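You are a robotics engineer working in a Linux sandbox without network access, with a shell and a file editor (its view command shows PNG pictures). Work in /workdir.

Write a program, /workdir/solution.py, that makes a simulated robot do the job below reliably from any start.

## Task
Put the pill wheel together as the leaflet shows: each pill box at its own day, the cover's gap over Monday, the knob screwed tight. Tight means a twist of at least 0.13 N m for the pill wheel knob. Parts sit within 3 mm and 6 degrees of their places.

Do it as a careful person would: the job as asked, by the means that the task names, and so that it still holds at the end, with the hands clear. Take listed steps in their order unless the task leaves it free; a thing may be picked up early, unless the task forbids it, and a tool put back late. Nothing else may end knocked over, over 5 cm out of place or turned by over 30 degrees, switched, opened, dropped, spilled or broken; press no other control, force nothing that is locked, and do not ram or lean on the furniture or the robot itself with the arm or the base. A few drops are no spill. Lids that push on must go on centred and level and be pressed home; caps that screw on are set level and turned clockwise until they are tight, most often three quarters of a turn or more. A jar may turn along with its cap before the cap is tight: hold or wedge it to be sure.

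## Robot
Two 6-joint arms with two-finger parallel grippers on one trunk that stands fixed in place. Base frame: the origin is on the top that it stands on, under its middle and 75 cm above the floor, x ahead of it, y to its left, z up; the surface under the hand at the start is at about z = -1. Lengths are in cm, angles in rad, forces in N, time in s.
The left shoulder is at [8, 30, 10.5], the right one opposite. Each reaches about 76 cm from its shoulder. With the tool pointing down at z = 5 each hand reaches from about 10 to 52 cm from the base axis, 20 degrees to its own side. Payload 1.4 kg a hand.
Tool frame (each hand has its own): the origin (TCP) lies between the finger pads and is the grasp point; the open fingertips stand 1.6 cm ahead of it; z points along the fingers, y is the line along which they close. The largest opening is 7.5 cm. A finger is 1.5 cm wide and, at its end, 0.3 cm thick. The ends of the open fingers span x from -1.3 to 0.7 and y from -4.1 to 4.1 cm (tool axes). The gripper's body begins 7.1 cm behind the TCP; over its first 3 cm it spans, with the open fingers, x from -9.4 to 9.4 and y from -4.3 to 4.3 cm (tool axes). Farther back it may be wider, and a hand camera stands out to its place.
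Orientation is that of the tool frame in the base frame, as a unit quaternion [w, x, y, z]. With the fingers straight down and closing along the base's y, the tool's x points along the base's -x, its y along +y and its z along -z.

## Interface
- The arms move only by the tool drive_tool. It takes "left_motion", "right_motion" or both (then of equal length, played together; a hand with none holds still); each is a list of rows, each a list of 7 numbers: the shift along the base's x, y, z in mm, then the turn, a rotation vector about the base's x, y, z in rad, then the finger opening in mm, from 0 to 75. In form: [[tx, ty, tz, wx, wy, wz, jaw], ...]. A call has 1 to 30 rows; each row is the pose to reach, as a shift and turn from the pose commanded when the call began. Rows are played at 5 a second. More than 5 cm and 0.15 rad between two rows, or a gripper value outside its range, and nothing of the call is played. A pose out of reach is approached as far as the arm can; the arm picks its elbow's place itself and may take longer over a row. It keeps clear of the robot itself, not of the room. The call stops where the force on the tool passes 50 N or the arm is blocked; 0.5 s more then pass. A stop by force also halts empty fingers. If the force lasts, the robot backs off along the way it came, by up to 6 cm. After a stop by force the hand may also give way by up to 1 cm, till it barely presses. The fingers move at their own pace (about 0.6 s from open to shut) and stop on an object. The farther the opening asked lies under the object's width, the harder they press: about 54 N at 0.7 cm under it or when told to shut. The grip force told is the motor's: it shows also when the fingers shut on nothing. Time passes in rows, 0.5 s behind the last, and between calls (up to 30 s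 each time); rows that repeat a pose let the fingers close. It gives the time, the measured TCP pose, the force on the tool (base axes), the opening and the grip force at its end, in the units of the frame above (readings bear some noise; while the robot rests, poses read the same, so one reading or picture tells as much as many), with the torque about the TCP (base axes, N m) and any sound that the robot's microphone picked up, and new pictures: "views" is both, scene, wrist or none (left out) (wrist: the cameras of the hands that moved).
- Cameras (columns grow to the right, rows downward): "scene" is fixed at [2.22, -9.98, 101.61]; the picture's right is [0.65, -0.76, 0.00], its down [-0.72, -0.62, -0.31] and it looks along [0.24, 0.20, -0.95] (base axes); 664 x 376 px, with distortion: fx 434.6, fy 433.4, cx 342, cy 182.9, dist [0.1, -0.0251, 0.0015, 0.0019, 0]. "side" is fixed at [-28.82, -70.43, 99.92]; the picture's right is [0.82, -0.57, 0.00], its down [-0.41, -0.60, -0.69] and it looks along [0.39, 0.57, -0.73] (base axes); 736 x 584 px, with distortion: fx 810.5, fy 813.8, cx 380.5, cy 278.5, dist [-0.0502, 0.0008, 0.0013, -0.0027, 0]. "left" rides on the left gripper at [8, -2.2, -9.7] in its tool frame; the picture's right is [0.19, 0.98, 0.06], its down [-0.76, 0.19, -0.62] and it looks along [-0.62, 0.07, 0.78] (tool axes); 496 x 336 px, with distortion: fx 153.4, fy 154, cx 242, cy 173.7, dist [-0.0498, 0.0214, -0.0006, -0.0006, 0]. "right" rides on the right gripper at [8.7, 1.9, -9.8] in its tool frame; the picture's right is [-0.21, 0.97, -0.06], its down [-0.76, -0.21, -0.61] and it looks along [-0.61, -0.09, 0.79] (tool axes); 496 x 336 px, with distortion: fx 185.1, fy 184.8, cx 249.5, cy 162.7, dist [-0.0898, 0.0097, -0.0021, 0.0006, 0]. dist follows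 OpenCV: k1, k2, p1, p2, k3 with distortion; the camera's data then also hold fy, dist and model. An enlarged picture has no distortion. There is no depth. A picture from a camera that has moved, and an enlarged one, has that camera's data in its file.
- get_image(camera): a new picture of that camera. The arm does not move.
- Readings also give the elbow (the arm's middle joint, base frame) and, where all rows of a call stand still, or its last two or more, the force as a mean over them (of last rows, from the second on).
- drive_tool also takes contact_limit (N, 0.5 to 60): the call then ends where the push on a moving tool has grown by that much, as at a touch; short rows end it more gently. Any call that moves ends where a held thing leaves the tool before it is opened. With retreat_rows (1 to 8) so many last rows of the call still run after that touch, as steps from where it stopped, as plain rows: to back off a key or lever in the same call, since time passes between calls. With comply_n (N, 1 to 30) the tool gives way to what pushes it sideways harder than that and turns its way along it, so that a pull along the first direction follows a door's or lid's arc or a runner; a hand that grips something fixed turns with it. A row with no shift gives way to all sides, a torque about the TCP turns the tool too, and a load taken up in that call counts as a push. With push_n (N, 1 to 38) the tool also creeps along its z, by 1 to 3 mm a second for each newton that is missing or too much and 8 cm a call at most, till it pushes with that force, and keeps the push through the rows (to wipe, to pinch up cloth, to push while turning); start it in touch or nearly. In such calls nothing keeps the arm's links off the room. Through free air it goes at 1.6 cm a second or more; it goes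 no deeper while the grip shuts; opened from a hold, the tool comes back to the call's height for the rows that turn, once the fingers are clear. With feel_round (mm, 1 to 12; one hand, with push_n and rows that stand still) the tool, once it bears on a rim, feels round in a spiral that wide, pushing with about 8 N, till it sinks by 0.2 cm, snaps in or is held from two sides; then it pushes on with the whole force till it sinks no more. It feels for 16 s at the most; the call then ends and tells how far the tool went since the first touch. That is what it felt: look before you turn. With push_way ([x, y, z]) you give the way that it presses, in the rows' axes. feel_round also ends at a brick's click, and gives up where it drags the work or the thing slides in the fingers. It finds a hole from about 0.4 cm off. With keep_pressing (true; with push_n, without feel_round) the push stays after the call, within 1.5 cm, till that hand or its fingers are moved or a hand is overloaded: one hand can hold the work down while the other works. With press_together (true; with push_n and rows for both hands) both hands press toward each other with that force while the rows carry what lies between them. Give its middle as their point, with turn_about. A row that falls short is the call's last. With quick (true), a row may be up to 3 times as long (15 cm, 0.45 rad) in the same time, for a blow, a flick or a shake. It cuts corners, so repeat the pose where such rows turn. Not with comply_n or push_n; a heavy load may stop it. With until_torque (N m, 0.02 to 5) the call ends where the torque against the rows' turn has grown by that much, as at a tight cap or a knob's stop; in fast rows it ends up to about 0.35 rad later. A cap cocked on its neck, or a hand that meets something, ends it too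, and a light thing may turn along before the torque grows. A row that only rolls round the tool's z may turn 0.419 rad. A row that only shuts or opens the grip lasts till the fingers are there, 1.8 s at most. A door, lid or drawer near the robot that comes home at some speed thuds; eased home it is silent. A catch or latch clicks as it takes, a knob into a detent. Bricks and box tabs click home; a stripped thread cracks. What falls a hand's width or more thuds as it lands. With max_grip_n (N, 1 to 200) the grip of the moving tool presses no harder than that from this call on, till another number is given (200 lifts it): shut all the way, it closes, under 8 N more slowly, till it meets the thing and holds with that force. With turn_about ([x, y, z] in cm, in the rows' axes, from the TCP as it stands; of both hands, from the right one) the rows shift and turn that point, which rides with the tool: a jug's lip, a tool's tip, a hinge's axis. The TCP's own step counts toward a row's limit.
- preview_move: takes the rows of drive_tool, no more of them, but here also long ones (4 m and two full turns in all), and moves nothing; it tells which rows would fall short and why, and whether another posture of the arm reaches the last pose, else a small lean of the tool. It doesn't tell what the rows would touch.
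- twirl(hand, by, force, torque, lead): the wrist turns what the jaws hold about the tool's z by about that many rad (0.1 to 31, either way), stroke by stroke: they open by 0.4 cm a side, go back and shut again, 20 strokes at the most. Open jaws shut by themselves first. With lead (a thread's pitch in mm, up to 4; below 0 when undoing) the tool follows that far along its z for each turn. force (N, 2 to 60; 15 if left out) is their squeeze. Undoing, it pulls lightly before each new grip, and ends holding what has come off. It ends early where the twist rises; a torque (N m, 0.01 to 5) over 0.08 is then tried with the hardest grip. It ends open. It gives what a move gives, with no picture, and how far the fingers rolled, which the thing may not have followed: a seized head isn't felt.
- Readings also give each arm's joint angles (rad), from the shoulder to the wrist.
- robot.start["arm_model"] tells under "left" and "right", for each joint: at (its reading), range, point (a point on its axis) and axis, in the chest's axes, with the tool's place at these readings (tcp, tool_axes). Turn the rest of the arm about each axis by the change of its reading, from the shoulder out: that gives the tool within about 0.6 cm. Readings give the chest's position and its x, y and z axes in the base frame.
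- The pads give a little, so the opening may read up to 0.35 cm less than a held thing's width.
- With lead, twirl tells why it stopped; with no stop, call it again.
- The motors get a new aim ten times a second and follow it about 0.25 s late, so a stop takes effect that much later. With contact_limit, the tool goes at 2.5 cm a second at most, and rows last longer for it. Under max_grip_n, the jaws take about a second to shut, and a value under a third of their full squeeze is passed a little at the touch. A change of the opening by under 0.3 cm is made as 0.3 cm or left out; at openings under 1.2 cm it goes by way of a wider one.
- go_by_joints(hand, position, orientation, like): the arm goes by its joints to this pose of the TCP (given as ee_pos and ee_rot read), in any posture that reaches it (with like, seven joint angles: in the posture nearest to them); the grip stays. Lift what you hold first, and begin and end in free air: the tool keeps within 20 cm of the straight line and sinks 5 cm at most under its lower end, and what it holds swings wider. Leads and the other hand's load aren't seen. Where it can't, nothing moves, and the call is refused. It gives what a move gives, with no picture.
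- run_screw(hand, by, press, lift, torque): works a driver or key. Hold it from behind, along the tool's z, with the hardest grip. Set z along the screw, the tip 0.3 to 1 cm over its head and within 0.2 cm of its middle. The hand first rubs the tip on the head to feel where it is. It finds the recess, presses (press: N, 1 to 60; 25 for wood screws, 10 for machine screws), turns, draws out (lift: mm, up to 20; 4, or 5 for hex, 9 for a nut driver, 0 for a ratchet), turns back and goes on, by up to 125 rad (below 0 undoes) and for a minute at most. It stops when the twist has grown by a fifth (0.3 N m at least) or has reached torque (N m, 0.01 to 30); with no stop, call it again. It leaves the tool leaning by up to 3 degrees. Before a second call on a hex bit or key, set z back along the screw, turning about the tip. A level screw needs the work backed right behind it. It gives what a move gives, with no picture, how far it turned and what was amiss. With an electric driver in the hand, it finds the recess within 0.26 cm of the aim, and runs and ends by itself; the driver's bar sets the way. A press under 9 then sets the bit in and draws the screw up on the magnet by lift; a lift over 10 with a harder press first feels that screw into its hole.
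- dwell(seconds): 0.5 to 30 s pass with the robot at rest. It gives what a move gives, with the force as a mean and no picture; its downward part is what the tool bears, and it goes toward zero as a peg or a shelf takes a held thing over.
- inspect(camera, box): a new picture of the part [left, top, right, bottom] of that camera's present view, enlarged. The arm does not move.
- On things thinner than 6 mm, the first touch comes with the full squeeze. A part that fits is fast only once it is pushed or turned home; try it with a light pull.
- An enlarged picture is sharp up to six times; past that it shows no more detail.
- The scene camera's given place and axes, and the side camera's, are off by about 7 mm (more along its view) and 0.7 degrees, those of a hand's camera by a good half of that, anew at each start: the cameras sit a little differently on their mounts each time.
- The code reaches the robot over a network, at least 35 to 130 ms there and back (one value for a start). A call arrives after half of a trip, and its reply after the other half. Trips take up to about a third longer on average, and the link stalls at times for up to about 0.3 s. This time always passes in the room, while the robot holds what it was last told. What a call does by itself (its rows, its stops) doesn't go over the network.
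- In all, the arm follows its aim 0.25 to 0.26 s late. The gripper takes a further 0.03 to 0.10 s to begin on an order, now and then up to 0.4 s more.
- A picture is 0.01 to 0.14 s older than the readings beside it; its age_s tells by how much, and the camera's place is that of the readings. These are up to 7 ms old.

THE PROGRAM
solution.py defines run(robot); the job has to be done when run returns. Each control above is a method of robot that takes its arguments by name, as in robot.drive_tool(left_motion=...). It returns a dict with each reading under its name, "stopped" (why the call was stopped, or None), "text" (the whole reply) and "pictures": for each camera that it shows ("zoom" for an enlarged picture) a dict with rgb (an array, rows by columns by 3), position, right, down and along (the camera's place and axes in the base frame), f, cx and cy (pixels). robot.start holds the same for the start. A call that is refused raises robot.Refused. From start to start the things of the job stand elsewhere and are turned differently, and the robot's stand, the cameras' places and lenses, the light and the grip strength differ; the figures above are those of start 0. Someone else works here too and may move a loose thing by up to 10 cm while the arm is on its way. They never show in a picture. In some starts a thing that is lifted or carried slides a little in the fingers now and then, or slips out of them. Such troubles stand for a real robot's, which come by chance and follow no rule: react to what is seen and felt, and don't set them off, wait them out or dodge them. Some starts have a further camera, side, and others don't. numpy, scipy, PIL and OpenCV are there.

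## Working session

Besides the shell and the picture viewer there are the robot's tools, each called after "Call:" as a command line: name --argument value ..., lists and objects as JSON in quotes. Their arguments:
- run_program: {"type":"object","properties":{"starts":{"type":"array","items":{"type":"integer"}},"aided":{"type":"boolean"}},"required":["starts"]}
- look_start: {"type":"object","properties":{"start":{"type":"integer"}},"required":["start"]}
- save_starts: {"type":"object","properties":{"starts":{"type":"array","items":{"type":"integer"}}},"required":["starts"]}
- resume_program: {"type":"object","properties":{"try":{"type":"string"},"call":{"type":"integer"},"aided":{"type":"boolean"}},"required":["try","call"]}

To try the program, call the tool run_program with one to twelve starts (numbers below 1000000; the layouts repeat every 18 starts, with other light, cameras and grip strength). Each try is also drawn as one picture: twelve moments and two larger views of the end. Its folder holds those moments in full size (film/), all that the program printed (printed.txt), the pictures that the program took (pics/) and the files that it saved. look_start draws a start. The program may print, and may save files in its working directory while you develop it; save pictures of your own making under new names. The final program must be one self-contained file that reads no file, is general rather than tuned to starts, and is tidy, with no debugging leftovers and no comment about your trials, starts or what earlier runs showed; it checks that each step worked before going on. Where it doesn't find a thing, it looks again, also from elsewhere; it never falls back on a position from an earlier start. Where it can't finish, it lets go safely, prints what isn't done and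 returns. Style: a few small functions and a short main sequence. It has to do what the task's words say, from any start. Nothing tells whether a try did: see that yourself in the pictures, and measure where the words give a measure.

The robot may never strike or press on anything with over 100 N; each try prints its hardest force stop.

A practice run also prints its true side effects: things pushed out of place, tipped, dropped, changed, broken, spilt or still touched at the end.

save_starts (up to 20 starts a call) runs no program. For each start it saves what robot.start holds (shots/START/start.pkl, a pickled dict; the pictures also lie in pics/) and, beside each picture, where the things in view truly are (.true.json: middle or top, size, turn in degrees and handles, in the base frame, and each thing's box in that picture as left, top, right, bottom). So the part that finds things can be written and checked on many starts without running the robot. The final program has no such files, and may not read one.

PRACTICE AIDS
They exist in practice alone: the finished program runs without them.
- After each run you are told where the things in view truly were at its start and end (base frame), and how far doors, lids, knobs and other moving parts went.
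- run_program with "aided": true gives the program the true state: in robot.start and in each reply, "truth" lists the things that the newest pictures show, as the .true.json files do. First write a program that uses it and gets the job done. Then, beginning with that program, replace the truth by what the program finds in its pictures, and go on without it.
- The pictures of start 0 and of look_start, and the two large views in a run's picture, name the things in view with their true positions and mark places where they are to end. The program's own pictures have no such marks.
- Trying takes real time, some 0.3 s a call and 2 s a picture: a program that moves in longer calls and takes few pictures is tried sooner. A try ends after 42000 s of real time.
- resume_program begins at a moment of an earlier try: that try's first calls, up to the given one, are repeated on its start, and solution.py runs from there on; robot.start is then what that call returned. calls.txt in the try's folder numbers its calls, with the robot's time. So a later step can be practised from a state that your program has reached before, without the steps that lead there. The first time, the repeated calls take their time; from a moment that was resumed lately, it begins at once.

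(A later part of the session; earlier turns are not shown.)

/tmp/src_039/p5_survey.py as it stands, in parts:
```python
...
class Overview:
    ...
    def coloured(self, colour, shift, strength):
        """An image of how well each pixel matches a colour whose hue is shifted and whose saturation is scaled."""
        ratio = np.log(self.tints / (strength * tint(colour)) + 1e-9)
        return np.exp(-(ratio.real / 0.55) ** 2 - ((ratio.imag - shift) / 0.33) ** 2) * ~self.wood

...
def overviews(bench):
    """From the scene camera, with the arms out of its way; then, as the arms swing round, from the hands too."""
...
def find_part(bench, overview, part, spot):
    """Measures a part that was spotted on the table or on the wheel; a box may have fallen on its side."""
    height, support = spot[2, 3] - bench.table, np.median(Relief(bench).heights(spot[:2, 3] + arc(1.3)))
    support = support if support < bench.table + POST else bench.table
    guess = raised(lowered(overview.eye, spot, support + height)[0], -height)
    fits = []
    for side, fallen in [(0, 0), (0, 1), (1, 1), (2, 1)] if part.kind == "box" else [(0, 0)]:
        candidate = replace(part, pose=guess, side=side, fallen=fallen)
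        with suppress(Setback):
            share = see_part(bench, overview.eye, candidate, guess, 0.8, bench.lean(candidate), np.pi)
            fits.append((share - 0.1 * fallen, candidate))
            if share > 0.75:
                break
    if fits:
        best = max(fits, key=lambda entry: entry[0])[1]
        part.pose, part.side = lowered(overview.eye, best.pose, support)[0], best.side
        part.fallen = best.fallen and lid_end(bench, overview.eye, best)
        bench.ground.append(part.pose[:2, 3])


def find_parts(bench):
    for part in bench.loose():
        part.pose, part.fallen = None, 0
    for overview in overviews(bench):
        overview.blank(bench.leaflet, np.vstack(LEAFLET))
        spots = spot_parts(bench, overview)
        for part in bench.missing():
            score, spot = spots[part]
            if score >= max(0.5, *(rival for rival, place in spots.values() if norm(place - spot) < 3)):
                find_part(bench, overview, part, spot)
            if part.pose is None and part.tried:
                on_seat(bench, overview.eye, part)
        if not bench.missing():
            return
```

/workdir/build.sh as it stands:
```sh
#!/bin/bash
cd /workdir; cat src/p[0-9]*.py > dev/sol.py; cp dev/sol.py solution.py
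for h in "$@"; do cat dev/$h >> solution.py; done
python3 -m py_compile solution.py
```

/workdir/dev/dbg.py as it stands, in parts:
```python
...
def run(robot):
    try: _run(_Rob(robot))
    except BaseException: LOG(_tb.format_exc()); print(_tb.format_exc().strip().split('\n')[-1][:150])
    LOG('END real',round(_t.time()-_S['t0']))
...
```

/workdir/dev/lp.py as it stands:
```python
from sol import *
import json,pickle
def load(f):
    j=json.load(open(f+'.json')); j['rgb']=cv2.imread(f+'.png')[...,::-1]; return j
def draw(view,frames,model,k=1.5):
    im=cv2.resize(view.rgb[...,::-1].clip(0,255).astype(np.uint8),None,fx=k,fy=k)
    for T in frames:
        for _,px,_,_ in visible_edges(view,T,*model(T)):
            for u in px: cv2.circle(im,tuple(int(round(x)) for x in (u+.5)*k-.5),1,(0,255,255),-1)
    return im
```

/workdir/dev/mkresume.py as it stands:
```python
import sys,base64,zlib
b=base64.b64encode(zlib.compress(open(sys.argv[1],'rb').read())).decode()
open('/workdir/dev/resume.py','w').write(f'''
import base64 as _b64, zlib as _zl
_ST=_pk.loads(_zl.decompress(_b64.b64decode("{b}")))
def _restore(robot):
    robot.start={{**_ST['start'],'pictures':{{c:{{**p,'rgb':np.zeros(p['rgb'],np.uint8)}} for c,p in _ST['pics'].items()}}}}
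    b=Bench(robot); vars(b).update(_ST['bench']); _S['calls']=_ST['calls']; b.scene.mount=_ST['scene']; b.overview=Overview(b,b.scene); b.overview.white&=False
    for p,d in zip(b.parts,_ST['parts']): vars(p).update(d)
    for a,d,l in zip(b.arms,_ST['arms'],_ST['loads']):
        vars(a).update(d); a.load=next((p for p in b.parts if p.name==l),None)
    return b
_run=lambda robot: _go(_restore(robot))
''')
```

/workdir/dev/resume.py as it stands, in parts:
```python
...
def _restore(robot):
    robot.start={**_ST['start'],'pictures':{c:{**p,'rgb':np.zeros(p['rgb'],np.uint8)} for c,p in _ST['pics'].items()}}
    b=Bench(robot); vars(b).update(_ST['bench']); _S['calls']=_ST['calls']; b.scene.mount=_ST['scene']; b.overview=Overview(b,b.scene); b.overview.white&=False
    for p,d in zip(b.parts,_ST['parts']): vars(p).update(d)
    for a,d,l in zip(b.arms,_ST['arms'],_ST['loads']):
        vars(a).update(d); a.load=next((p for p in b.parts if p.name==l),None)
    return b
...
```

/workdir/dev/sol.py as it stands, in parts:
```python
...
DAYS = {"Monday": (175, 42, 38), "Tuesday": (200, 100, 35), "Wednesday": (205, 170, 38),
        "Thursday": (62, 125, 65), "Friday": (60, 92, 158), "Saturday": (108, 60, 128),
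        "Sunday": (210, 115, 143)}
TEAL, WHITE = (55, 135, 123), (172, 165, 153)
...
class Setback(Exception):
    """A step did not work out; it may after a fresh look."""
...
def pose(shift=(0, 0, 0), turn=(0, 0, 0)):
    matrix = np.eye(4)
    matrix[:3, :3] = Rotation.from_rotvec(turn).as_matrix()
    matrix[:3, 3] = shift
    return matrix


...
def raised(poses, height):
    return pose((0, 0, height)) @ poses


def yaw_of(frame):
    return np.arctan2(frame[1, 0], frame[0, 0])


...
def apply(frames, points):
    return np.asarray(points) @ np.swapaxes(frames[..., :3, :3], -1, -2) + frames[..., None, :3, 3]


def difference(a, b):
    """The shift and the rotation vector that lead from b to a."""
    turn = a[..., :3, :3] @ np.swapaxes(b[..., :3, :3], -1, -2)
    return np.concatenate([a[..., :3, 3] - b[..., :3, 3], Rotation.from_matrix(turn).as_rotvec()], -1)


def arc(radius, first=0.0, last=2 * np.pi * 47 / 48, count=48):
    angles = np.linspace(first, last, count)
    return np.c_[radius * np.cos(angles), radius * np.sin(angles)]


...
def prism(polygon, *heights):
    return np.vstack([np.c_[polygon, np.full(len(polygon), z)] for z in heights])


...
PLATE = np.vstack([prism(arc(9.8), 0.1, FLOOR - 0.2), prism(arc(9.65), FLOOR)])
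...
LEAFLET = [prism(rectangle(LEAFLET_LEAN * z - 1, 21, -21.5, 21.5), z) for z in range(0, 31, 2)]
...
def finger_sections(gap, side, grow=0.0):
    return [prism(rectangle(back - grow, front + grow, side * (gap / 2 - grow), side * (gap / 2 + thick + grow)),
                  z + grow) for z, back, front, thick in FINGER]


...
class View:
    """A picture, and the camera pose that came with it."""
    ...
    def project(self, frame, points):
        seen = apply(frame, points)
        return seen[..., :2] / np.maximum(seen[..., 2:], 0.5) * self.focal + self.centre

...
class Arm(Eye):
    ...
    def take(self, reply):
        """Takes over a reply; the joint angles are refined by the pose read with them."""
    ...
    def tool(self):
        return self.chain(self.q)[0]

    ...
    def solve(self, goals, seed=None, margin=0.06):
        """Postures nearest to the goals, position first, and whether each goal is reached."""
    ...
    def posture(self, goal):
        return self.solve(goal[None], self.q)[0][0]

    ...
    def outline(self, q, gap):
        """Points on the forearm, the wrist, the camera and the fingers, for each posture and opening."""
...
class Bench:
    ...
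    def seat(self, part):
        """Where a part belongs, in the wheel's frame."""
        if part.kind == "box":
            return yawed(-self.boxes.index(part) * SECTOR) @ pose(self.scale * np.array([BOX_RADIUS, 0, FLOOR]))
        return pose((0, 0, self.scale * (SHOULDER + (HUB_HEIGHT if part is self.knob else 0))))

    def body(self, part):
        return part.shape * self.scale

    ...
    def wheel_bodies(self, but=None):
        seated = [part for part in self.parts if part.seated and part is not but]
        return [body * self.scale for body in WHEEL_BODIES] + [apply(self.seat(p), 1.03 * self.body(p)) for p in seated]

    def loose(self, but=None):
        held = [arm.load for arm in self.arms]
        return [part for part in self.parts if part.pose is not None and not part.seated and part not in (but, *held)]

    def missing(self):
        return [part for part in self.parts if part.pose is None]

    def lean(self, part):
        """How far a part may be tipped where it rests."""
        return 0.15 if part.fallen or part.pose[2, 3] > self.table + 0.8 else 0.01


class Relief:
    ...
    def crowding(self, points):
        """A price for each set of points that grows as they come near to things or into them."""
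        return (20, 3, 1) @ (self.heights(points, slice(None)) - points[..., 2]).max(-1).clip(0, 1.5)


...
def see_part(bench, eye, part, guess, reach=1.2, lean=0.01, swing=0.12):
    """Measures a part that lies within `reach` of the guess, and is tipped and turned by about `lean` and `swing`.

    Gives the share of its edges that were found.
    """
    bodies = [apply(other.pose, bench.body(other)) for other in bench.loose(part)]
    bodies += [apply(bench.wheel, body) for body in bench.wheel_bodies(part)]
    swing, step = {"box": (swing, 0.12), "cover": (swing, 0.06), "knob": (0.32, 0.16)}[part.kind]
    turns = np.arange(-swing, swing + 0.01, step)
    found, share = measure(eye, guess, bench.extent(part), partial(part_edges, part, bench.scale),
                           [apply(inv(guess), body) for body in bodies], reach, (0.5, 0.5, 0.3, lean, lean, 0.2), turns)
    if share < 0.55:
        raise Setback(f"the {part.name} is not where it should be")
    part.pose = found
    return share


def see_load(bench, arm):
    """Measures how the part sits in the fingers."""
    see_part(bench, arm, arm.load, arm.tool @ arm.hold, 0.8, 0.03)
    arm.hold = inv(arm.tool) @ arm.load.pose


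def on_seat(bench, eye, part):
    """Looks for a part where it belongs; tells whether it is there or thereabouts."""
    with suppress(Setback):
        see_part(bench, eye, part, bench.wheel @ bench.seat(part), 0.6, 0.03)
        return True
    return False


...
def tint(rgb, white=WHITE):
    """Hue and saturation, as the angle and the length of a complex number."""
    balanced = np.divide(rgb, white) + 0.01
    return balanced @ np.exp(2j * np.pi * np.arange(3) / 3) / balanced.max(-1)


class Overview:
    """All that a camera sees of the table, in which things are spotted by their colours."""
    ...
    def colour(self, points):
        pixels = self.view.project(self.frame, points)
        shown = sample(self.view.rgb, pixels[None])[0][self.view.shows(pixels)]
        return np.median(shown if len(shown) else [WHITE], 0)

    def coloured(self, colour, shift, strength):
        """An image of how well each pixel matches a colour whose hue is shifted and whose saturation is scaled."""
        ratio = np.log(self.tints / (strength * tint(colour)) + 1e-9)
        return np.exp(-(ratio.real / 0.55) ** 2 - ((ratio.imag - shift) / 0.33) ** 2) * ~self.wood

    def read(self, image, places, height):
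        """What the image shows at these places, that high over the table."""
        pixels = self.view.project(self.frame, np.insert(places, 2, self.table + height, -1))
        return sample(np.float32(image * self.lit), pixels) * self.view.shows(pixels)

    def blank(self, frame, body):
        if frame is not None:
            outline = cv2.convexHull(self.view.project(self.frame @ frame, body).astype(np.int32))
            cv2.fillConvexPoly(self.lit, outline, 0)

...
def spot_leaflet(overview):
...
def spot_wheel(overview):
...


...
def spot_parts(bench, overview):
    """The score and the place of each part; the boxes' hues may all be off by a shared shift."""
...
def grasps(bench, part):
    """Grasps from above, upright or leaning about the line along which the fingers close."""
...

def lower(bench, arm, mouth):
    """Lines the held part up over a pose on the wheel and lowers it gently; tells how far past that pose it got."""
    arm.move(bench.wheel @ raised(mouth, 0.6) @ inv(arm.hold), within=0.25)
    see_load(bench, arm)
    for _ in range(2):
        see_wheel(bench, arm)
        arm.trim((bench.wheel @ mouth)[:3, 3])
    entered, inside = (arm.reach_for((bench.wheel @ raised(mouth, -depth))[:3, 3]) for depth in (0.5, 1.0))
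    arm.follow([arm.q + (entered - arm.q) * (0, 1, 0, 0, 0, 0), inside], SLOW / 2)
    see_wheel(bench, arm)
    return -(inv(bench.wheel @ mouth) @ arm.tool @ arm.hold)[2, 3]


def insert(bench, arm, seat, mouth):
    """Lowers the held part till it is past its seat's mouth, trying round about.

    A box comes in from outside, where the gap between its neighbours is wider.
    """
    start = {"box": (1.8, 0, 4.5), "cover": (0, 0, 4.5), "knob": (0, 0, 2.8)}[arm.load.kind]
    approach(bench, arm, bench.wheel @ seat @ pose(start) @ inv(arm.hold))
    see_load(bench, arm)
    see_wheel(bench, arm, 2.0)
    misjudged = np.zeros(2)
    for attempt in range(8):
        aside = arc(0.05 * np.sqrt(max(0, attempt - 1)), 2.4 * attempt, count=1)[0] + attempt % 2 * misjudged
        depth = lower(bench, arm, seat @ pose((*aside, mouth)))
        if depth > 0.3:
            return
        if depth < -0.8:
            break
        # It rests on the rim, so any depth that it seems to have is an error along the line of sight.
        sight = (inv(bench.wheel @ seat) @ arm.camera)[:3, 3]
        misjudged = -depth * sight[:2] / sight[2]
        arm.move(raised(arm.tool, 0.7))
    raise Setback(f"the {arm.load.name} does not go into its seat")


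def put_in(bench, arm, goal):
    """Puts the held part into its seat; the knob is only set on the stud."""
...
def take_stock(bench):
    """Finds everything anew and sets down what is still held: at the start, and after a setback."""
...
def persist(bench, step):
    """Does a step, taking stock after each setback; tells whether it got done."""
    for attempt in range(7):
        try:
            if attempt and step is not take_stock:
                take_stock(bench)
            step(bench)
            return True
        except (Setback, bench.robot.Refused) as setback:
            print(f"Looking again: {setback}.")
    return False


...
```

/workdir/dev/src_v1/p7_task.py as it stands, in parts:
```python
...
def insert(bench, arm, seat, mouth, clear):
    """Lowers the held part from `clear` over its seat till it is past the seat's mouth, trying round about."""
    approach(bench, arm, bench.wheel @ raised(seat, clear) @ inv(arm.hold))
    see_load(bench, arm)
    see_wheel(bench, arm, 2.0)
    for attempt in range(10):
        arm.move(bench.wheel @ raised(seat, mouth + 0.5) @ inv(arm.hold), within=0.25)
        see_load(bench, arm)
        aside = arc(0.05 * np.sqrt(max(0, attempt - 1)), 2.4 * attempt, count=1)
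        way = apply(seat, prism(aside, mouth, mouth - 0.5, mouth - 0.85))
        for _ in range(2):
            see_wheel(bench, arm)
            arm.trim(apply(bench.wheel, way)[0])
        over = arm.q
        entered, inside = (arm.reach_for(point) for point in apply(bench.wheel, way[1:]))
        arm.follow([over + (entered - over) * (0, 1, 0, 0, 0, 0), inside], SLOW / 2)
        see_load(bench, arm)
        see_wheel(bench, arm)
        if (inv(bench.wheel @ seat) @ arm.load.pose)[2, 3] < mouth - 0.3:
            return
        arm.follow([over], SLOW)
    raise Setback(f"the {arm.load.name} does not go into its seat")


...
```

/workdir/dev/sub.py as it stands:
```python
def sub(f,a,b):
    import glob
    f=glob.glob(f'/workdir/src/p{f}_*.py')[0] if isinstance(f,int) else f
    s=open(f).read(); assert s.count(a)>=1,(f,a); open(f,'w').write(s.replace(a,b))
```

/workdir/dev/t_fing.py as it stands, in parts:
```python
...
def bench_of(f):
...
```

```bash
cd /workdir; grep -H "!! drive_tool.*out of reach" runs/0{2[4-9],30,31,39}_*/log.txt | sed -e 's#runs/##; s#/log.txt:# #; s/!! drive_tool None//; s/out of reach, approached as far as the arm can: row [0-9]*//; s/(1 is at the shoulder)//' | cut -c1-140; cd dev; cat > t_k306.py <<'E'
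from t_fing import *
from lp import load
import os
b=bench_of('../runs/039_start306/fit/state065.pkl')
class E:
    camera=b.scene.camera
    def look(s): return View(load('../runs/039_start306/pics/046_zoom'))
o=Overview(b,E()); o.blank(b.leaflet,np.vstack(LEAFLET))
for p,(s,f) in spot_parts(b,o).items(): print(p.name,round(s,2),f[:2,3].round(1))
px=o.view.project(o.frame,[(39.3,30.4,1.3)])[0]; u,v=px.astype(int); c=o.view.rgb[v,u]; print(c,b.white,np.log(tint(c,b.white)/(0.8*tint(TEAL))),o.lit[v,u])
im=o.view.rgb[v-40:v+40,u-60:u+60,::-1]; m=(o.coloured(TEAL,0,.8)*o.lit)[v-40:v+40,u-60:u+60]
cv2.imwrite('../v/a.jpg',cv2.resize(np.hstack([im,np.dstack([m*255]*3)]),None,fx=5,fy=5))
E
python3 t_k306.py
```

```text
030_start111 [443 658s]  ['right hand  (row 10: the arm would meet the other arm; short by 2.2 cm and 0.07 rad)']
030_start116 [831 1427s]  ["right hand  (row 1: the arm can't take that pose from this posture; short by 0.0 cm and 0.052 rad)"]
030_start116 [852 1464s]  ["right hand  (row 1: the arm can't take that pose from this posture; short by 0.0 cm and 0.052 rad)"]
030_start116 [871 1498s]  ["right hand  (row 1: the arm can't take that pose from this posture; short by 0.0 cm and 0.052 rad)"]
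030_start116 [891 1533s]  ["right hand  (row 1: the arm can't take that pose from this posture; short by 0.0 cm and 0.07 rad)"]
031_start137 [202 334s]  ["left hand  (row 5: the arm would meet the robot's body; short by 0.5 cm and 0.0 rad)"]
031_start137 [690 1132s]  ["right hand  (row 10: the arm would meet the robot's body; short by 0.6 cm and 0.0 rad)"]
031_start46 [185 311s]  ["right hand  (row 1: the arm would meet the robot's body; short by 0.6 cm and 0.017 rad)"]
039_start137 [276 455s]  ["left hand  (row 6: the arm would meet the robot's body; short by 0.3 cm and 0.0 rad)"]
039_start137 [294 489s]  ["left hand  (row 5: the arm would meet the robot's body; short by 0.4 cm and 0.0 rad)"]
039_start137 [315 527s]  ["left hand  (row 3: the arm would meet the robot's body; short by 0.7 cm and 0.0 rad)"]
039_start137 [337 569s]  ["left hand  (row 1: the arm would meet the robot's body; short by 0.6 cm and 0.017 rad)"]
039_start137 [358 613s]  ["left hand  (row 5: the arm would meet the robot's body; short by 0.5 cm and 0.0 rad)"]
039_start137 [1010 1780s]  ['right hand  (row 1: joint 4 at its end ; short by 0.5 cm and 0.0 rad)']
039_start309 [348 561s]  ["right hand  (row 1: the arm can't take that pose from this posture; short by 1.2 cm and 0.035 rad)"]
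Monday box 1.08 [ 40.4 -26.8]
Tuesday box 1.14 [28.  35.2]
Wednesday box 1.08 [38.  24.4]
Thursday box 0.67 [22.8 27.6]
Friday box 0.94 [20.4 37.6]
Saturday box 0.87 [ 29.6 -11.6]
Sunday box 0.92 [ 38.8 -12.8]
cover 1.01 [ 24.  -27.6]
knob 0.43 [39.2 30.4]
[ 47.595024 135.09059   91.48569 ] [176.4369  164.89238 141.18394] (0.21277969586315526-0.28435677387610203j) 1.0[ WARN:0@2.253] global loadsave.cpp:1063 imwrite_ Unsupported depth image for selected encoder is fallbacked to CV_8U.
```

View /workdir/v/a.jpg

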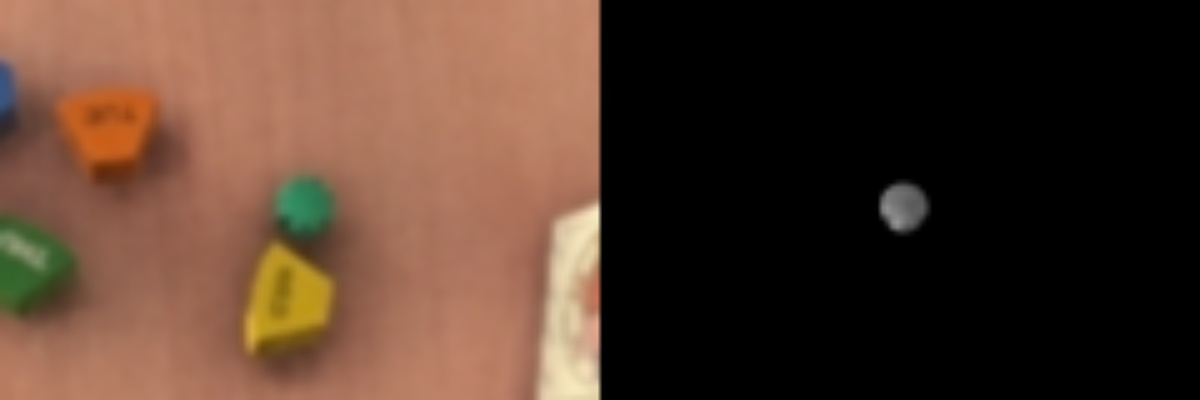

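```bash
cd /workdir; PYTHONPATH=dev:$PYTHONPATH python3 - <<'E'
from sub import sub
sub(5,'''    """The score and the place of each part; the boxes' hues may all be off by a shared shift."""
    tries = []
    for shift in np.linspace(-0.3, 0.3, 7):
        images = np.array([overview.coloured(colour, shift, 0.9) for colour in DAYS.values()])
        images = [*images * (images == images.max(0)), overview.white, overview.coloured(TEAL, 0, 0.8)]
''','''    """The score and the place of each part; the boxes' hues may be off by a shared shift, the knob's by its own."""
    shifts, tries = np.linspace(-0.3, 0.3, 7), []
    teal = np.max([overview.coloured(TEAL, shift, 0.8) for shift in shifts], 0)
    for shift in shifts:
        images = np.array([overview.coloured(colour, shift, 0.9) for colour in DAYS.values()])
        images = [*images * (images == images.max(0)), overview.white, teal]
''')
E
./build.sh dbg.py; cd dev; cat > t_hue.py <<'E'
from t_fing import *
from lp import load
from multiprocessing import Pool
def job(run):
    st=sorted(glob.glob(run+'/fit/state???.pkl'))
    if not st: return
    b=bench_of(st[0])
    if b.knob.pose is None: b.knob.pose=pose((39.3,30.4,b.table))
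    z=next(f[:-5] for f in sorted(glob.glob(run+'/pics/???_zoom.json')) if (j:=json.load(open(f)))['f']<600 and j['position'][2]>80)
    class E:
        camera=b.scene.camera
        def look(s): return View(load(z))
    o=Overview(b,E()); o.blank(b.leaflet,np.vstack(LEAFLET)); sp=spot_parts(b,o); out=[]
    for p in b.parts:
        if p.pose is None: out.append([np.nan]*4); continue
        c=o.colour(apply(p.pose,prism(arc(1.2 if p.kind!='knob' else .8),b.body(p)[:,2].max()))); r=np.log(tint(c,b.white)/((0.8 if p.kind=='knob' else .9)*tint(p.colour))+1e-9)
        out.append((sp[p][0],norm(sp[p][1][:2,3]-p.pose[:2,3]),r.real,r.imag))
    return run[8:11]+run[17:],out
if __name__=='__main__':
    cv2.setNumThreads(1); np.set_printoptions(linewidth=200,suppress=True,precision=2)
    with Pool(2) as P: res=[r for r in P.map(job,sorted(glob.glob(sys.argv[1] if sys.argv[1:] else '../runs/03[019]_*'))) if r]
    A=np.array([r[1] for r in res]); print(len(A))
    for i,n in enumerate(('score','dist','sat','hue')): print(n,'\n',np.nanpercentile(A[...,i],[0,10,50,90,100] if i>1 else [0,5,10,50] if i==0 else [90,100],0))
    print([(r[0],k,np.round(v,2)) for r in res for k,v in enumerate(r[1]) if not(v[0]>.65 and v[1]<1.5)])
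    h=A[:,:7,3]-np.nanmean(A[:,:7,3],1,keepdims=True); print(np.nanmean(h,0),np.nanstd(h,0))
E
OMP_NUM_THREADS=1 python3 t_hue.py
```

```text
33
score 
 [[0.89 0.81 1.03 0.59 0.39 0.76 0.61 0.32 0.77]
 [0.92 1.06 1.05 0.63 0.71 0.81 0.66 0.42 0.81]
 [0.95 1.09 1.06 0.65 0.83 0.84 0.69 0.54 0.84]
 [1.   1.13 1.12 0.82 0.93 0.91 0.94 0.95 0.91]]
dist 
 [[ 0.6   0.78  0.5   0.46  0.55  0.52  0.5   0.4   0.32]
 [ 0.7   0.88  0.71  0.61 43.27  0.56  0.69 56.82  0.42]]
sat 
 [[-0.32 -0.07 -0.14 -0.51 -3.33 -0.55 -0.21 -4.95 -0.05]
 [-0.27 -0.05 -0.08 -0.47 -0.45 -0.47 -0.07 -4.65  0.01]
 [-0.19  0.04  0.02 -0.3  -0.33 -0.31 -0.01 -3.65  0.18]
 [-0.07  0.12  0.12 -0.16 -0.13 -0.16  0.07 -2.5   0.26]
 [ 0.06  0.19  0.17 -0.11 -0.05 -0.07  0.15 -2.27  0.35]]
hue 
 [[-0.21 -0.19 -0.13 -0.29 -0.15 -0.2  -0.23 -3.09 -0.3 ]
 [-0.19 -0.16 -0.11 -0.18 -0.09 -0.16 -0.1  -2.67 -0.22]
 [-0.01 -0.01 -0.   -0.06  0.02 -0.08  0.05 -0.5  -0.06]
 [ 0.13  0.09  0.07  0.12  0.09  0.02  0.28  1.21  0.09]
 [ 0.21  0.14  0.1   0.17  0.24  0.11  0.38  2.96  0.18]]
[('030111', 4, array([ 0.59,  0.3 , -0.25,  0.24])), ('030116', 6, array([ 0.61,  0.35, -0.  ,  0.23])), ('030116', 7, array([ 0.5 , 39.57, -3.04,  0.64])), ('03049', 3, array([ 0.62,  0.61, -0.24, -0.29])), ('031142', 7, array([ 0.47,  0.41, -4.76,  0.61])), ('039301', 3, array([ 0.64,  0.4 , -0.48,  0.01])), ('039301', 6, array([ 0.64,  0.33, -0.21,  0.3 ])), ('039304', 7, array([ 0.35, 52.98, -4.21, -1.19])), ('039305', 3, array([ 0.59,  0.44, -0.48,  0.03])), ('039309', 4, array([ 0.39, 43.27, -3.33,  0.13])), ('039309', 7, array([ 0.32, 56.82, -4.53, -1.89]))]
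[-0.01 -0.01  0.01 -0.04  0.03 -0.06  0.08] [0.04 0.02 0.03 0.07 0.07 0.05 0.09]
```

```bash
cd /workdir/dev; cat > t_hue2.py <<'E'
from t_fing import *
from lp import load
from multiprocessing import Pool
def mk(ws,wh,pw,k):
    def coloured(self, colour, shift, strength):
        ratio = np.log(self.tints / ((0.9 if colour==TEAL else k*strength) * tint(colour)) + 1e-9)
        return np.exp(-((ratio.real / ws) ** 2 + ((ratio.imag - shift) / wh) ** 2)**pw) * ~self.wood
    return coloured
V=[(.55,.33,1,1),(.55,.33,1,.88),(.6,.33,2,.88),(.7,.33,1,.88)]
def job(run):
    st=sorted(glob.glob(run+'/fit/state???.pkl'))
    if not st: return
    b=bench_of(st[0])
    if b.knob.pose is None: b.knob.pose=pose((39.3,30.4,b.table))
    z=next(f[:-5] for f in sorted(glob.glob(run+'/pics/???_zoom.json')) if (j:=json.load(open(f)))['f']<600 and j['position'][2]>80)
    class E:
        camera=b.scene.camera
        def look(s): return View(load(z))
    out=[]
    for v in V:
        Overview.coloured=mk(*v)
        o=Overview(b,E()); o.blank(b.leaflet,np.vstack(LEAFLET)); sp=spot_parts(b,o)
        for p in b.parts: o.blank(p.pose,1.2*b.body(p))
        s2=spot_parts(b,o)
        out.append([(sp[p][0] if norm(sp[p][1][:2,3]-p.pose[:2,3])<1.5 else np.nan,s2[p][0]) for p in b.parts])
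    return out
if __name__=='__main__':
    cv2.setNumThreads(1); np.set_printoptions(linewidth=200,suppress=True,precision=2)
    with Pool(2) as P: A=np.array([r for r in P.map(job,sorted(glob.glob('../runs/03[019]_*'))) if r])
    for i,v in enumerate(V): print(v,'miss',np.isnan(A[:,i,:,0]).sum(0),'\n true min',np.nanmin(A[:,i,:,0],0),'\nfalse max',A[:,i,:,1].max(0))
E
time OMP_NUM_THREADS=1 python3 t_hue2.py; cat t_sur.py | head -50
```

```text
(0.55, 0.33, 1, 1) miss [0 0 0 0 1 0 0 3 0] 
 true min [0.89 0.81 1.03 0.59 0.59 0.76 0.61 0.47 0.7 ] 
false max [0.76 0.9  0.63 0.2  0.48 0.22 0.73 0.85 0.24]
(0.55, 0.33, 1, 0.88) miss [0 0 0 0 1 0 0 3 0] 
 true min [0.95 0.82 0.9  0.63 0.63 0.82 0.56 0.47 0.7 ] 
false max [0.86 0.92 0.62 0.23 0.49 0.27 0.8  0.85 0.24]
(0.6, 0.33, 2, 0.88) miss [0 0 0 0 1 0 0 3 0] 
 true min [1.03 0.91 1.   0.66 0.67 0.89 0.61 0.47 0.76] 
false max [0.95 0.96 0.71 0.28 0.52 0.31 0.81 0.85 0.29]
(0.7, 0.33, 1, 0.88) miss [0 0 0 0 1 0 0 3 0] 
 true min [0.98 0.84 0.93 0.66 0.68 0.84 0.52 0.47 0.75] 
false max [0.89 0.93 0.62 0.28 0.52 0.31 0.8  0.85 0.3 ]
from t_plan import *
from lp import load
from multiprocessing import Pool
def one(f):
    st=int(f.split('start')[1].split('/')[0])
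    r=R();r.start=pickle.load(open(f'../shots/{st}/start.pkl','rb'));b=Bench(r);T=Bench(r);setup(T,truth(st))
    r.inspect=lambda **k:{'pictures':{'zoom':load(f[:-4])}}
    o=Overview(b,b.scene);s,L=spot_leaflet(o);o.blank(L,np.vstack(LEAFLET));s2,W=spot_wheel(o);b.scale=T.scale
    b.white=o.colour(apply(W,prism(LABEL_GAPS,FLOOR)));o=Overview(b,b.scene);o.blank(L,np.vstack(LEAFLET));t0=time.time()
    return f"{st} L{s:.2f} W{s2:.2f} {np.round(b.white/b.white[1],2)}"+''.join(f" {s*100:.0f}"+'!'*int(norm(P[:2,3]-q.pose[:2,3])>4.5) for (s,P),q in zip(spot_parts(b,o).values(),T.parts))+f' {time.time()-t0:.1f}s'
if __name__=='__main__': print(*Pool(2).map(one,glob.glob('../runs/024*/pics/012_zoom.png')+glob.glob('../runs/022*/pics/005_zoom.png')),sep='\n')
real	5m16.646s
user	9m30.975s
sys	0m1.496s
```

```bash
cd /workdir/dev; python3 - <<'E'
s=open('t_hue2.py').read()
s=s.replace("V=[(.55,.33,1,1),(.55,.33,1,.88),(.6,.33,2,.88),(.7,.33,1,.88)]","V=[(.55,.33,1,1),(.6,.35,2,.95)]")
s=s.replace("s2[p][0]) for p in b.parts])","s2[p][0],*s2[p][1][:2,3],int(run[17:])) for p in b.parts])")
s+='''    for i in range(2):
        M=A[:,i,:,0]-A[:,i,:,1]; M[np.isnan(M)]=9
        for k in np.argsort(M.ravel())[:8]: r,p=divmod(k,9); print(i,p,A[r,i,p])
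'''
open('t_hue2.py','w').write(s)
E
OMP_NUM_THREADS=1 python3 t_hue2.py
```

```text
(0.55, 0.33, 1, 1) miss [0 0 0 0 1 0 0 3 0] 
 true min [0.89 0.81 1.03 0.59 0.59 0.76 0.61 0.47 0.7 ] 
false max [0.76 0.9  0.63 0.2  0.48 0.22 0.73 0.85 0.24]
(0.6, 0.35, 2, 0.95) miss [0 0 0 0 1 0 0 3 0] 
 true min [1.01 0.9  1.03 0.65 0.64 0.87 0.8  0.47 0.77] 
false max [0.93 0.91 0.71 0.21 0.51 0.23 0.81 0.85 0.3 ]
0 7 [  0.47   0.45  76.8  -39.6  142.  ]
0 6 [  0.64   0.53  -5.2  -40.8  301.  ]
0 7 [  0.9    0.74  53.6  -62.4  126.  ]
0 0 [  0.95   0.76  54.4   70.   300.  ]
0 6 [  0.95   0.73   6.4  -50.4  101.  ]
0 7 [  0.68   0.45  31.2  -35.6  133.  ]
0 1 [  1.15   0.9   -2.4   58.8  130.  ]
0 7 [  0.89   0.63  56.4   55.2  308.  ]
1 7 [  0.47   0.45  76.8  -39.6  142.  ]
1 0 [  1.04   0.93  54.4   70.   300.  ]
1 0 [  1.05   0.9   -2.    59.2  130.  ]
1 7 [  0.9    0.74  53.6  -62.4  126.  ]
1 7 [  0.68   0.45  31.2  -35.6  133.  ]
1 7 [  0.89   0.63  56.4   55.2  308.  ]
1 1 [  1.16   0.88  38.8  -87.2  305.  ]
1 1 [  1.2    0.91  66.   -65.6  127.  ]
```

```bash
cd /workdir; PYTHONPATH=dev:$PYTHONPATH python3 - <<'E'
from sub import sub
sub(5,"return np.exp(-(ratio.real / 0.55) ** 2 - ((ratio.imag - shift) / 0.33) ** 2) * ~self.wood","return np.exp(-np.hypot(ratio.real / 0.6, (ratio.imag - shift) / 0.35) ** 4) * ~self.wood")
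sub(5,"overview.coloured(TEAL, shift, 0.8)","overview.coloured(TEAL, shift, 0.9)")
sub(5,"overview.coloured(colour, shift, 0.9)","overview.coloured(colour, shift, 0.85)")
s=open('src/p5_survey.py').read()
sub(5,s[s.index("def find_parts("):],'''def find_parts(bench):
    """Finds all loose parts anew; a spot that proves to be something else gives way to the next best."""
    for part in bench.loose():
        part.pose, part.fallen = None, 0
    for overview in overviews(bench):
        overview.blank(bench.leaflet, np.vstack(LEAFLET))
        for _ in range(3):
            spots = spot_parts(bench, overview)
            for part in bench.missing():
                score, spot = spots[part]
                if score >= max(0.4, *(rival for rival, place in spots.values() if norm(place - spot) < 3)):
                    find_part(bench, overview, part, spot)
                if part.pose is None and not (part.tried and on_seat(bench, overview.eye, part)):
                    overview.blank(spot, prism(arc(3), 0))
            if not bench.missing():
                return
''')
sub(5,'''            share = see_part(bench, overview.eye, candidate, guess, 0.8, bench.lean(candidate), np.pi)
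            fits.append((share - 0.1 * fallen, candidate))
            if share > 0.75:
''','''            fits.append((see_part(bench, overview.eye, candidate, guess, 0.8, bench.lean(candidate), np.pi), candidate))
            if fits[-1][0] > 0.75:
''')
sub(4,"    if share < 0.55:\n","    if share < (0.68 if part.fallen else 0.55):\n")
sub(7,'''def lower(bench, arm, mouth):''','''def check_hold(bench, arm):
    """Measures the load, and makes sure that the fingers will clear the parts round its seat."""
    see_load(bench, arm)
    tips = np.vstack([np.vstack(np.linspace(*finger_sections(arm.gap, side)[:2], 25)) for side in (1, -1)])
    tips = apply(raised(bench.seat(arm.load), 0.2) @ inv(arm.hold), tips)
    for body in bench.wheel_bodies(arm.load):
        planes = ConvexHull(body).equations
        if (tips @ planes[:, :3].T + planes[:, 3]).max(1).min() < 0:
            raise Setback(f"the {arm.load.name} has slid in the fingers")


def lower(bench, arm, mouth):''')
sub(7,'''within=0.25)
    see_load(bench, arm)''','''within=0.25)
    check_hold(bench, arm)''')
sub(7,'''pose(start) @ inv(arm.hold))
    see_load(bench, arm)''','''pose(start) @ inv(arm.hold))
    check_hold(bench, arm)''')
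sub(7,"for attempt in range(7):","for attempt in range(10):")
E
awk -F'[[ ]' '$2>=325 && $2<=365' runs/039_start309/log.txt | grep -v "see s\|preview" | cut -c1-170; awk '$1>=340 && $1<=349' runs/039_start309/joints.txt | cut -c1-140; ls runs/039_start309/fit/34*
```

```text
[329 528s]   wheel 0.89 d (-0.3 -0.6 -0.3 -0.2 -0.0 0.1) load (0.1 0.0 -0.1 -1.1 1.1 -0.2)
[329 528s] LOWER Fri (6.8) (0.1 0.0 -0.1 -1.1 1.1 -0.2) aim (0.0 0.0) cam (-1 -11 11) L (14)
[329 528s] INSERTED Friday box 20
[332 532s]   wheel 0.83 d (0.7 0.2 1.1 0.3 -0.1 0.0)
[333 532s]   see r Fri 0.97 d (1.0 0.8 0.2 1.4 -1.8 -0.1) seat (0.1 0.7 -0.9 0.8 0.2 -0.3)
[333 532s] SEATED Friday box (0.1 0.7 -0.9 0.8 0.2 -0.3)
[334 532s] PLAN Saturday box right from (35.5 9.2 0.1) lean (0) w (3.9) to (31.2 -14.0 1.5) True
[336 538s]   see r Sat 0.99 d (5.1 3.0 -1.2 0.3 0.2 0.4) z (-0.12)
[341 544s]   see r Sat 0.96 d (-0.4 0.3 0.9 0.2 -0.5 0.0) z (-0.03)
[346 558s] SETBACK pick the fingers missed the Saturday box share 0.96
[348 561s] !! drive_tool None ["right hand out of reach, approached as far as the arm can: row 1 (row 1: the arm can't take that pose from this posture; short by 1.2 cm a
[351 570s] friction right (-5 -24 -9 -17 -18 -7 7 -3 22 6 11 12)
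[355 574s]   wheel 0.96 d (1.7 -0.2 0.3 -0.2 0.2 4.6)
[359 574s] SETBACK see_part the cover is not where it should be share 0.21
[364 595s] SURVEY wheel (30.6 -9.2) (-93.5) dia (17.83) Sa(35.5 9.3 -114.6) Su(13.2 -2.0 92.7) co(16.0 -46.0 22.9) kn(8.8 10.4 -9.1)
[365 595s] PLAN Saturday box right from (35.5 9.3 0.1) lean (10) w (3.9) to (31.3 -13.8 1.5) True
340 r 4 moved (5.8 0.1 -0.1 -0.3 -1.5 -0.1) lead (4.3 -47.4 78.6 -27.3 -11.8 1.0) F (4.0 4.0 1.2) (-0.03 -0.08 0.02)
342 r 8 moved (1.4 23.2 -5.2 -3.7 10.2 25.0) lead (7.0 0.0 85.6 -25.4 14.5 19.0) F (-2.8 -3.1 3.4) (0.12 -0.01 0.07)
343 r 6 moved (0.2 4.2 -8.6 0.4 -0.0 0.7) lead (7.1 -3.6 95.9 -27.6 15.6 20.0) F (-0.6 -2.1 4.0) (0.07 -0.06 0.08)
344 r 6 moved (2.3 -14.6 32.4 5.6 23.5 6.4) lead (5.1 -19.1 64.1 -35.0 -6.8 15.3) F (1.5 1.1 3.6) (0.06 -0.06 0.03)
345 r 5 moved (-6.9 2.4 5.4 -1.8 -13.2 -6.1) lead (-0.7 7.8 58.7 -34.9 -19.0 9.1) F (1.9 0.3 5.3) (-0.02 -0.20 -0.04)
346 r 4 moved (-2.0 -5.7 1.6 -0.9 -15.5 1.7) lead (1.3 13.5 57.1 -34.0 -3.4 7.4) F (-0.6 -2.9 5.6) (-0.17 -0.07 0.05)
347 r 4 moved (-2.6 -2.9 -2.6 0.6 -2.0 -1.5) lead (3.9 16.4 59.7 -34.6 -1.4 8.9) F (3.6 3.8 2.1) (-0.04 0.07 0.01)
348 r 9 moved (0.0 0.0 0.0 0.0 0.0 0.0) lead (0.0 0.0 0.0 0.0 0.0 0.0) F (3.2 3.5 1.8) (0.00 0.03 0.01)
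349 r 18 moved (-835.1 -1392.7 1410.5 -111.6 15.5 -1270.4) lead (-5.8 0.5 9.3 -23.0 1.7 -11.2) F (2.6 1.0 4.1) (-0.02 0.07 -0.05)
runs/039_start309/fit/341.jpg
```

```bash
cd /workdir; awk '$2=="r" && $1>=296 && $1<=375' runs/039_start309/joints.txt | awk '$3>9 || ($1>334&&$1<341)' | cut -c1-125; cd dev; python3 - <<'E'
from t_fing import *
b=bench_of('../runs/039_start309/fit/state333.pkl'); p=b.boxes[5]; i=bench_of('../runs/039_start309/fit/state364.pkl').boxes[5].tried[-1]; g=grasps(b,p)[i%66]; a=b.arms[1]
print(a.bias.round(3),a.range.round(2).tolist())
for h in (0,2.2,4): q,ok=a.solve(raised(p.pose@g.pose,h)[None]); print((q-a.bias).round(3),ok)
E
```

```text
302 r 29 moved (-596.3 -4.0 -232.4 123.7 -367.1 2590.6) lead (-14.1 -0.5 22.7 -16.9 -13.1 2.3) F (-0.5 1.0 3.3) (-0.06 0.07 0
311 r 22 moved (481.6 384.0 -618.0 116.9 -244.0 -1660.3) lead (5.5 12.8 15.7 -10.6 -5.2 -6.9) F (0.7 0.0 2.5) (-0.04 0.05 -0.
314 r 11 moved (58.9 -8.4 156.1 -150.4 10.1 33.3) lead (10.1 -26.6 21.4 -11.9 13.3 11.2) F (4.9 2.9 1.2) (0.00 0.08 0.07)
328 r 10 moved (0.6 36.9 1.5 -5.6 3.8 0.0) lead (-0.9 14.2 0.6 -12.2 9.3 -0.2) F (-3.3 -1.5 1.1) (0.02 0.08 -0.01)
335 r 16 moved (265.7 730.7 -1176.1 469.8 62.7 1639.1) lead (7.5 -0.8 33.8 -10.9 9.9 12.8) F (2.1 0.8 2.9) (0.04 0.07 0.06)
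337 r 9 moved (-7.5 51.2 -18.9 -0.7 6.9 77.0) lead (-5.4 -12.3 71.3 -20.0 9.6 14.9) F (0.9 0.9 1.9) (0.05 0.05 0.05)
338 r 4 moved (5.3 -4.4 11.4 -2.9 -2.4 5.0) lead (5.3 -37.8 61.6 -18.9 -12.0 11.7) F (-5.3 -7.3 -3.3) (0.11 -0.17 0.04)
339 r 4 moved (-5.7 6.0 -13.4 5.2 1.3 0.1) lead (-4.0 -45.6 76.8 -25.8 -1.7 0.9) F (3.9 4.7 0.7) (0.01 -0.02 -0.01)
340 r 4 moved (5.8 0.1 -0.1 -0.3 -1.5 -0.1) lead (4.3 -47.4 78.6 -27.3 -11.8 1.0) F (4.0 4.0 1.2) (-0.03 -0.08 0.02)
349 r 18 moved (-835.1 -1392.7 1410.5 -111.6 15.5 -1270.4) lead (-5.8 0.5 9.3 -23.0 1.7 -11.2) F (2.6 1.0 4.1) (-0.02 0.07 -0
352 r 16 moved (-1898.4 41.7 -45.4 -14.4 -1.0 -11.8) lead (-11.5 0.0 -7.3 -5.3 -17.9 -3.4) F (2.2 1.2 -2.2) (0.04 0.05 0.02)
368 r 31 moved (3388.9 1271.1 -1375.0 124.2 160.1 1307.7) lead (16.0 -19.4 60.5 -21.1 17.8 19.0) F (-5.7 -7.3 -3.1) (0.08 0.0
[-0.025  0.002  0.014  0.023 -0.009  0.013] [[-2.58, 3.02], [-1.54, 2.06], [0.03, 3.05], [-1.54, 1.54], [0.03, 3.11], [-2.06, 2.06]]
[[0.874 1.065 0.556 1.476 1.58  1.265]] [ True]
[[0.873 1.009 0.575 1.476 1.577 1.269]] [False]
[[0.871 0.999 0.526 1.476 1.56  1.153]] [False]
```

```bash
cd /workdir; ./build.sh dbg.py; cd dev; (OMP_NUM_THREADS=1 python3 t_plan.py 0 1 7 11 > /tmp/pa1 & OMP_NUM_THREADS=1 python3 t_plan.py 13 15 16 17 > /tmp/pa2; wait); cd ..; PYTHONPATH=dev:$PYTHONPATH python3 - <<'E'
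from sub import sub
sub(6,'''    price[reached] = relief.crowding(arm.outline(postures[reached], gaps[reached])) + 0.1 * postures[reached, 5] ** 2
    return price.reshape(len(places), -1)''','''    price[reached] = relief.crowding(arm.outline(postures[reached], gaps[reached]))
    elbow, roll = postures[:, 2], postures[:, 5]
    return (price + 15 * (abs(elbow - 1.63) - 0.8).clip(0) + 0.1 * roll ** 2).reshape(len(places), -1)''')
sub(6,'the price of having the hand there."""','the price of having the hand there, by room and by posture."""')
E
./build.sh dbg.py; cd dev; (OMP_NUM_THREADS=1 python3 t_plan.py 0 1 7 11 > /tmp/pb1 & OMP_NUM_THREADS=1 python3 t_plan.py 13 15 16 17 > /tmp/pb2; wait); cat /tmp/pa1 /tmp/pa2 > /tmp/pa;  cat /tmp/pb1 /tmp/pb2 > /tmp/pb; paste -d'\n' /tmp/pa /tmp/pb
```

```text
0:  Mo:r0>r0 Tu:l10 We:l20 Th:l10c>r10 Fr:l10 Sa:r10 Su:r10 co:r0 kn:l0 6s
0:  Mo:r0>r0 Tu:l10 We:l20 Th:l10c>r10 Fr:l10 Sa:r10 Su:r10 co:r0 kn:l0 6s
1:  Mo:l0 Tu:l0 We:r0>l0 Th:l10>l20 Fr:l10 Sa:r0>l0 Su:l0>l0 co:l20 kn:l0 6s
1:  Mo:l0 Tu:l0 We:r0>l0 Th:l10>l20 Fr:l0 Sa:r0>l0 Su:l0>l0 co:l20 kn:l0 6s
7:  Mo:l0 Tu:l10 We:r0>r0 Th:l10 Fr:r10 Sa:l10 Su:r10 co:r0 kn:l0 5s
7:  Mo:l0 Tu:l10 We:r0>r0 Th:l10 Fr:r10 Sa:l10 Su:r10 co:r0 kn:l0[4,0] 5s
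11:  Mo:r0 Tu:r10 We:r30c>r20 Th:l0c>r0 Fr:l30 Sa:r0 Su:r0>r20 co:r0 kn:r0 6s
11:  Mo:r0 Tu:r10 We:r40c>r20 Th:l0c>r0 Fr:l10c>r10 Sa:r0 Su:r0>r20 co:r0 kn:r0 6s
13:  Mo:l0 Tu:r0>l10 We:r20 Th:r10 Fr:l0>r10 Sa:l0>r10 Su:r0 co:r0 kn:r0 6s
13:  Mo:l0 Tu:r0>l10 We:r20 Th:r10 Fr:l0>r10 Sa:l0>r10 Su:r0 co:r0 kn:r0 6s
15:  Mo:r20>r0 Tu:r40c>r20 We:r20 Th:r0 Fr:r0 Sa:r10 Su:r20 co:r0 kn:r0 5s
15:  Mo:r20>r0 Tu:r50c>r20 We:r20 Th:r0 Fr:r0 Sa:r10 Su:r20 co:r10 kn:r0 5s
16:  Mo:l30 Tu:r20 We:l0 Th:r20 Fr:l20 Sa:r20 Su:r20 co:r0 kn:r0 5s
16:  Mo:l0>r0 Tu:r20 We:l0 Th:r20 Fr:l20 Sa:r20 Su:r20 co:r0 kn:r0 5s
17:  Mo:r0>r0 Tu:r0 We:l30 Th:r10 Fr:r0>r10 Sa:r10 Su:l30 co:r0 kn:r0 6s
17:  Mo:r0>r0 Tu:r0 We:l30 Th:r10 Fr:r0>r10 Sa:r10 Su:l0>r10 co:r0 kn:r0 6s
```

```bash
cd /workdir/dev; cat > t_wh.py <<'E'
from t_fing import *
from lp import load
from multiprocessing import Pool
def job(run):
    st=sorted(glob.glob(run+'/fit/state???.pkl'))
    if not st: return
    b=bench_of(st[0]); b.white=WHITE; b.table=-.5; b.scene.mount=b.scene.lens.pose
    z=next(f[:-5] for f in sorted(glob.glob(run+'/pics/???_zoom.json')) if (j:=json.load(open(f)))['f']<600 and j['position'][2]>80)
    class E:
        camera=b.scene.camera
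        def look(s): return View(load(z))
    o=Overview(b,E()); sl,_=spot_leaflet(o); o.blank(b.leaflet,np.vstack(LEAFLET)); s,W=spot_wheel(o)
    o.blank(b.wheel,1.2*PLATE)
    return sl,s,norm(W[:2,3]-b.wheel[:2,3]),abs(np.angle(np.exp(1j*(yaw_of(W)-yaw_of(b.wheel))))),spot_wheel(o)[0]
if __name__=='__main__':
    cv2.setNumThreads(1); np.set_printoptions(linewidth=200,suppress=True,precision=2)
    with Pool(2) as P: A=np.array([r for r in P.map(job,sorted(glob.glob(sys.argv[1] if sys.argv[1:] else '../runs/03[019]_*'))) if r])
    print(np.sort(A,0)[[0,1,2,len(A)//2,-3,-2,-1]])
E
OMP_NUM_THREADS=1 python3 t_wh.py; cd ..; ls runs/039_start137/fit/state1[5-9]*; cat > dev/e3.py <<'E'

def _run(robot):
    now=robot.start; b=_restore(robot); _S['calls']=187
    p=b.boxes[3]
    for a in b.arms: a.take(now); a.aim=a.reading
    b.arms[0].aim_known=False
    a=b.arms[1]; a.jaw,a.load=0,p; a.aim=a.reading+np.array([1.2,24.4,-34.4,7.6,2.2,-11.5])/1000
    a.hold=min((inv(g.pose) for g in grasps(b,p)),key=lambda h:norm(difference(a.tool@h,b.wheel@b.seat(p))[3:]))
    try: put_in(b,a,None)
    except Setback as e: print(e); take_stock(b)
    print(persist(b,partial(install,part=p)))
    print(persist(b,partial(install,part=b.boxes[4])))
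    persist(b,free_hands)
E
python3 dev/mkresume.py runs/039_start137/fit/state173.pkl && ./build.sh dbg.py resume.py e3.py
```

```text
[[ 0.76  0.44  0.22  0.    0.21]
 [ 0.77  0.47  0.29  0.    0.23]
 [ 0.81  0.48  0.36  0.    0.24]
 [ 0.89  0.58  1.34  0.03  0.28]
 [ 0.96  0.67  2.61  0.07  0.32]
 [ 0.96  0.67  3.28  0.07  0.33]
 [ 0.97  0.68 10.59  0.07  0.36]]
runs/039_start137/fit/state150.pkl
runs/039_start137/fit/state154.pkl
runs/039_start137/fit/state173.pkl
```

Call:
resume_program --try "039_start137" --call 187

```text
start 137: the program ran to its end; ended at 506 s after 108 calls; force stops 0; side effects: none; picture: runs/040_start137/film.png
truly, at the start (base frame, cm): pill wheel base middle [39.5, -14.0, 3.8], turned -21.0 degrees; monday pill box middle [31.6, 7.3, 1.6], turned -7.0 degrees; tuesday pill box middle [19.4, -15.5, 1.6], turned 13.0 degrees; wednesday pill box middle [63.5, -31.3, 1.6], turned -178.0 degrees; thursday pill box middle [13.6, 0.1, 1.6], turned 94.0 degrees; friday pill box middle [5.7, 12.6, 1.6], turned -56.0 degrees; saturday pill box middle [30.4, -2.6, 1.6], turned -146.0 degrees; sunday pill box middle [27.6, -36.2, 1.6], turned 92.0 degrees; pill wheel cover middle [41.0, -55.7, 0.8], turned 88.0 degrees; pill wheel knob middle [47.9, -37.6, 1.0], turned 153.0 degrees; coaster middle [34.7, 31.0, 0.2], turned -64.0 degrees; pill wheel leaflet middle [62.5, -1.8, 14.0], turned -50.0 degrees
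truly, at the end (base frame, cm): pill wheel base middle [39.5, -14.0, 3.8], turned -21.0 degrees; monday pill box middle [37.8, -18.4, 3.3], turned -111.0 degrees; tuesday pill box middle [35.0, -15.4, 3.3], turned -162.0 degrees; wednesday pill box middle [35.5, -11.4, 3.3], turned 146.0 degrees; thursday pill box middle [39.0, -9.2, 3.3], turned 95.0 degrees; friday pill box middle [42.9, -10.7, 3.3], turned 44.0 degrees; saturday pill box middle [30.4, -2.6, 1.6], turned -146.0 degrees; sunday pill box middle [27.6, -36.2, 1.6], turned 92.0 degrees; pill wheel cover middle [41.0, -55.7, 0.8], turned 88.0 degrees; pill wheel knob middle [47.9, -37.6, 1.0], turned 153.0 degrees; coaster middle [34.7, 31.0, 0.2], turned -64.0 degrees
the Thursday box has slid in the fingers
True
True
```

```bash
cd /workdir; for r in runs/03[019]_*; do n=$(awk '/calib \[/{exit} /SETBACK/{n++} END{print n+0}' $r/log.txt); [ $n -gt 5 ] && echo $r $n $(head -2 $r/printed.txt); done; ./build.sh dbg.py; rm -rf /tmp/src_041; cp -r src /tmp/src_041
```

```text
runs/031_start126 43 Looking again: the left hand's camera does not find the wheel. The pill wheel is put together.
runs/031_start135 14 Looking again: the views of the wheel disagree. Looking again: the views of the wheel disagree.
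runs/039_start302 8 The pill wheel is put together.
runs/039_start309 8 Looking again: the fingers missed the Saturday box. Looking again: the right arm was stopped: right hand out of reach, approached as far as the arm can.
```

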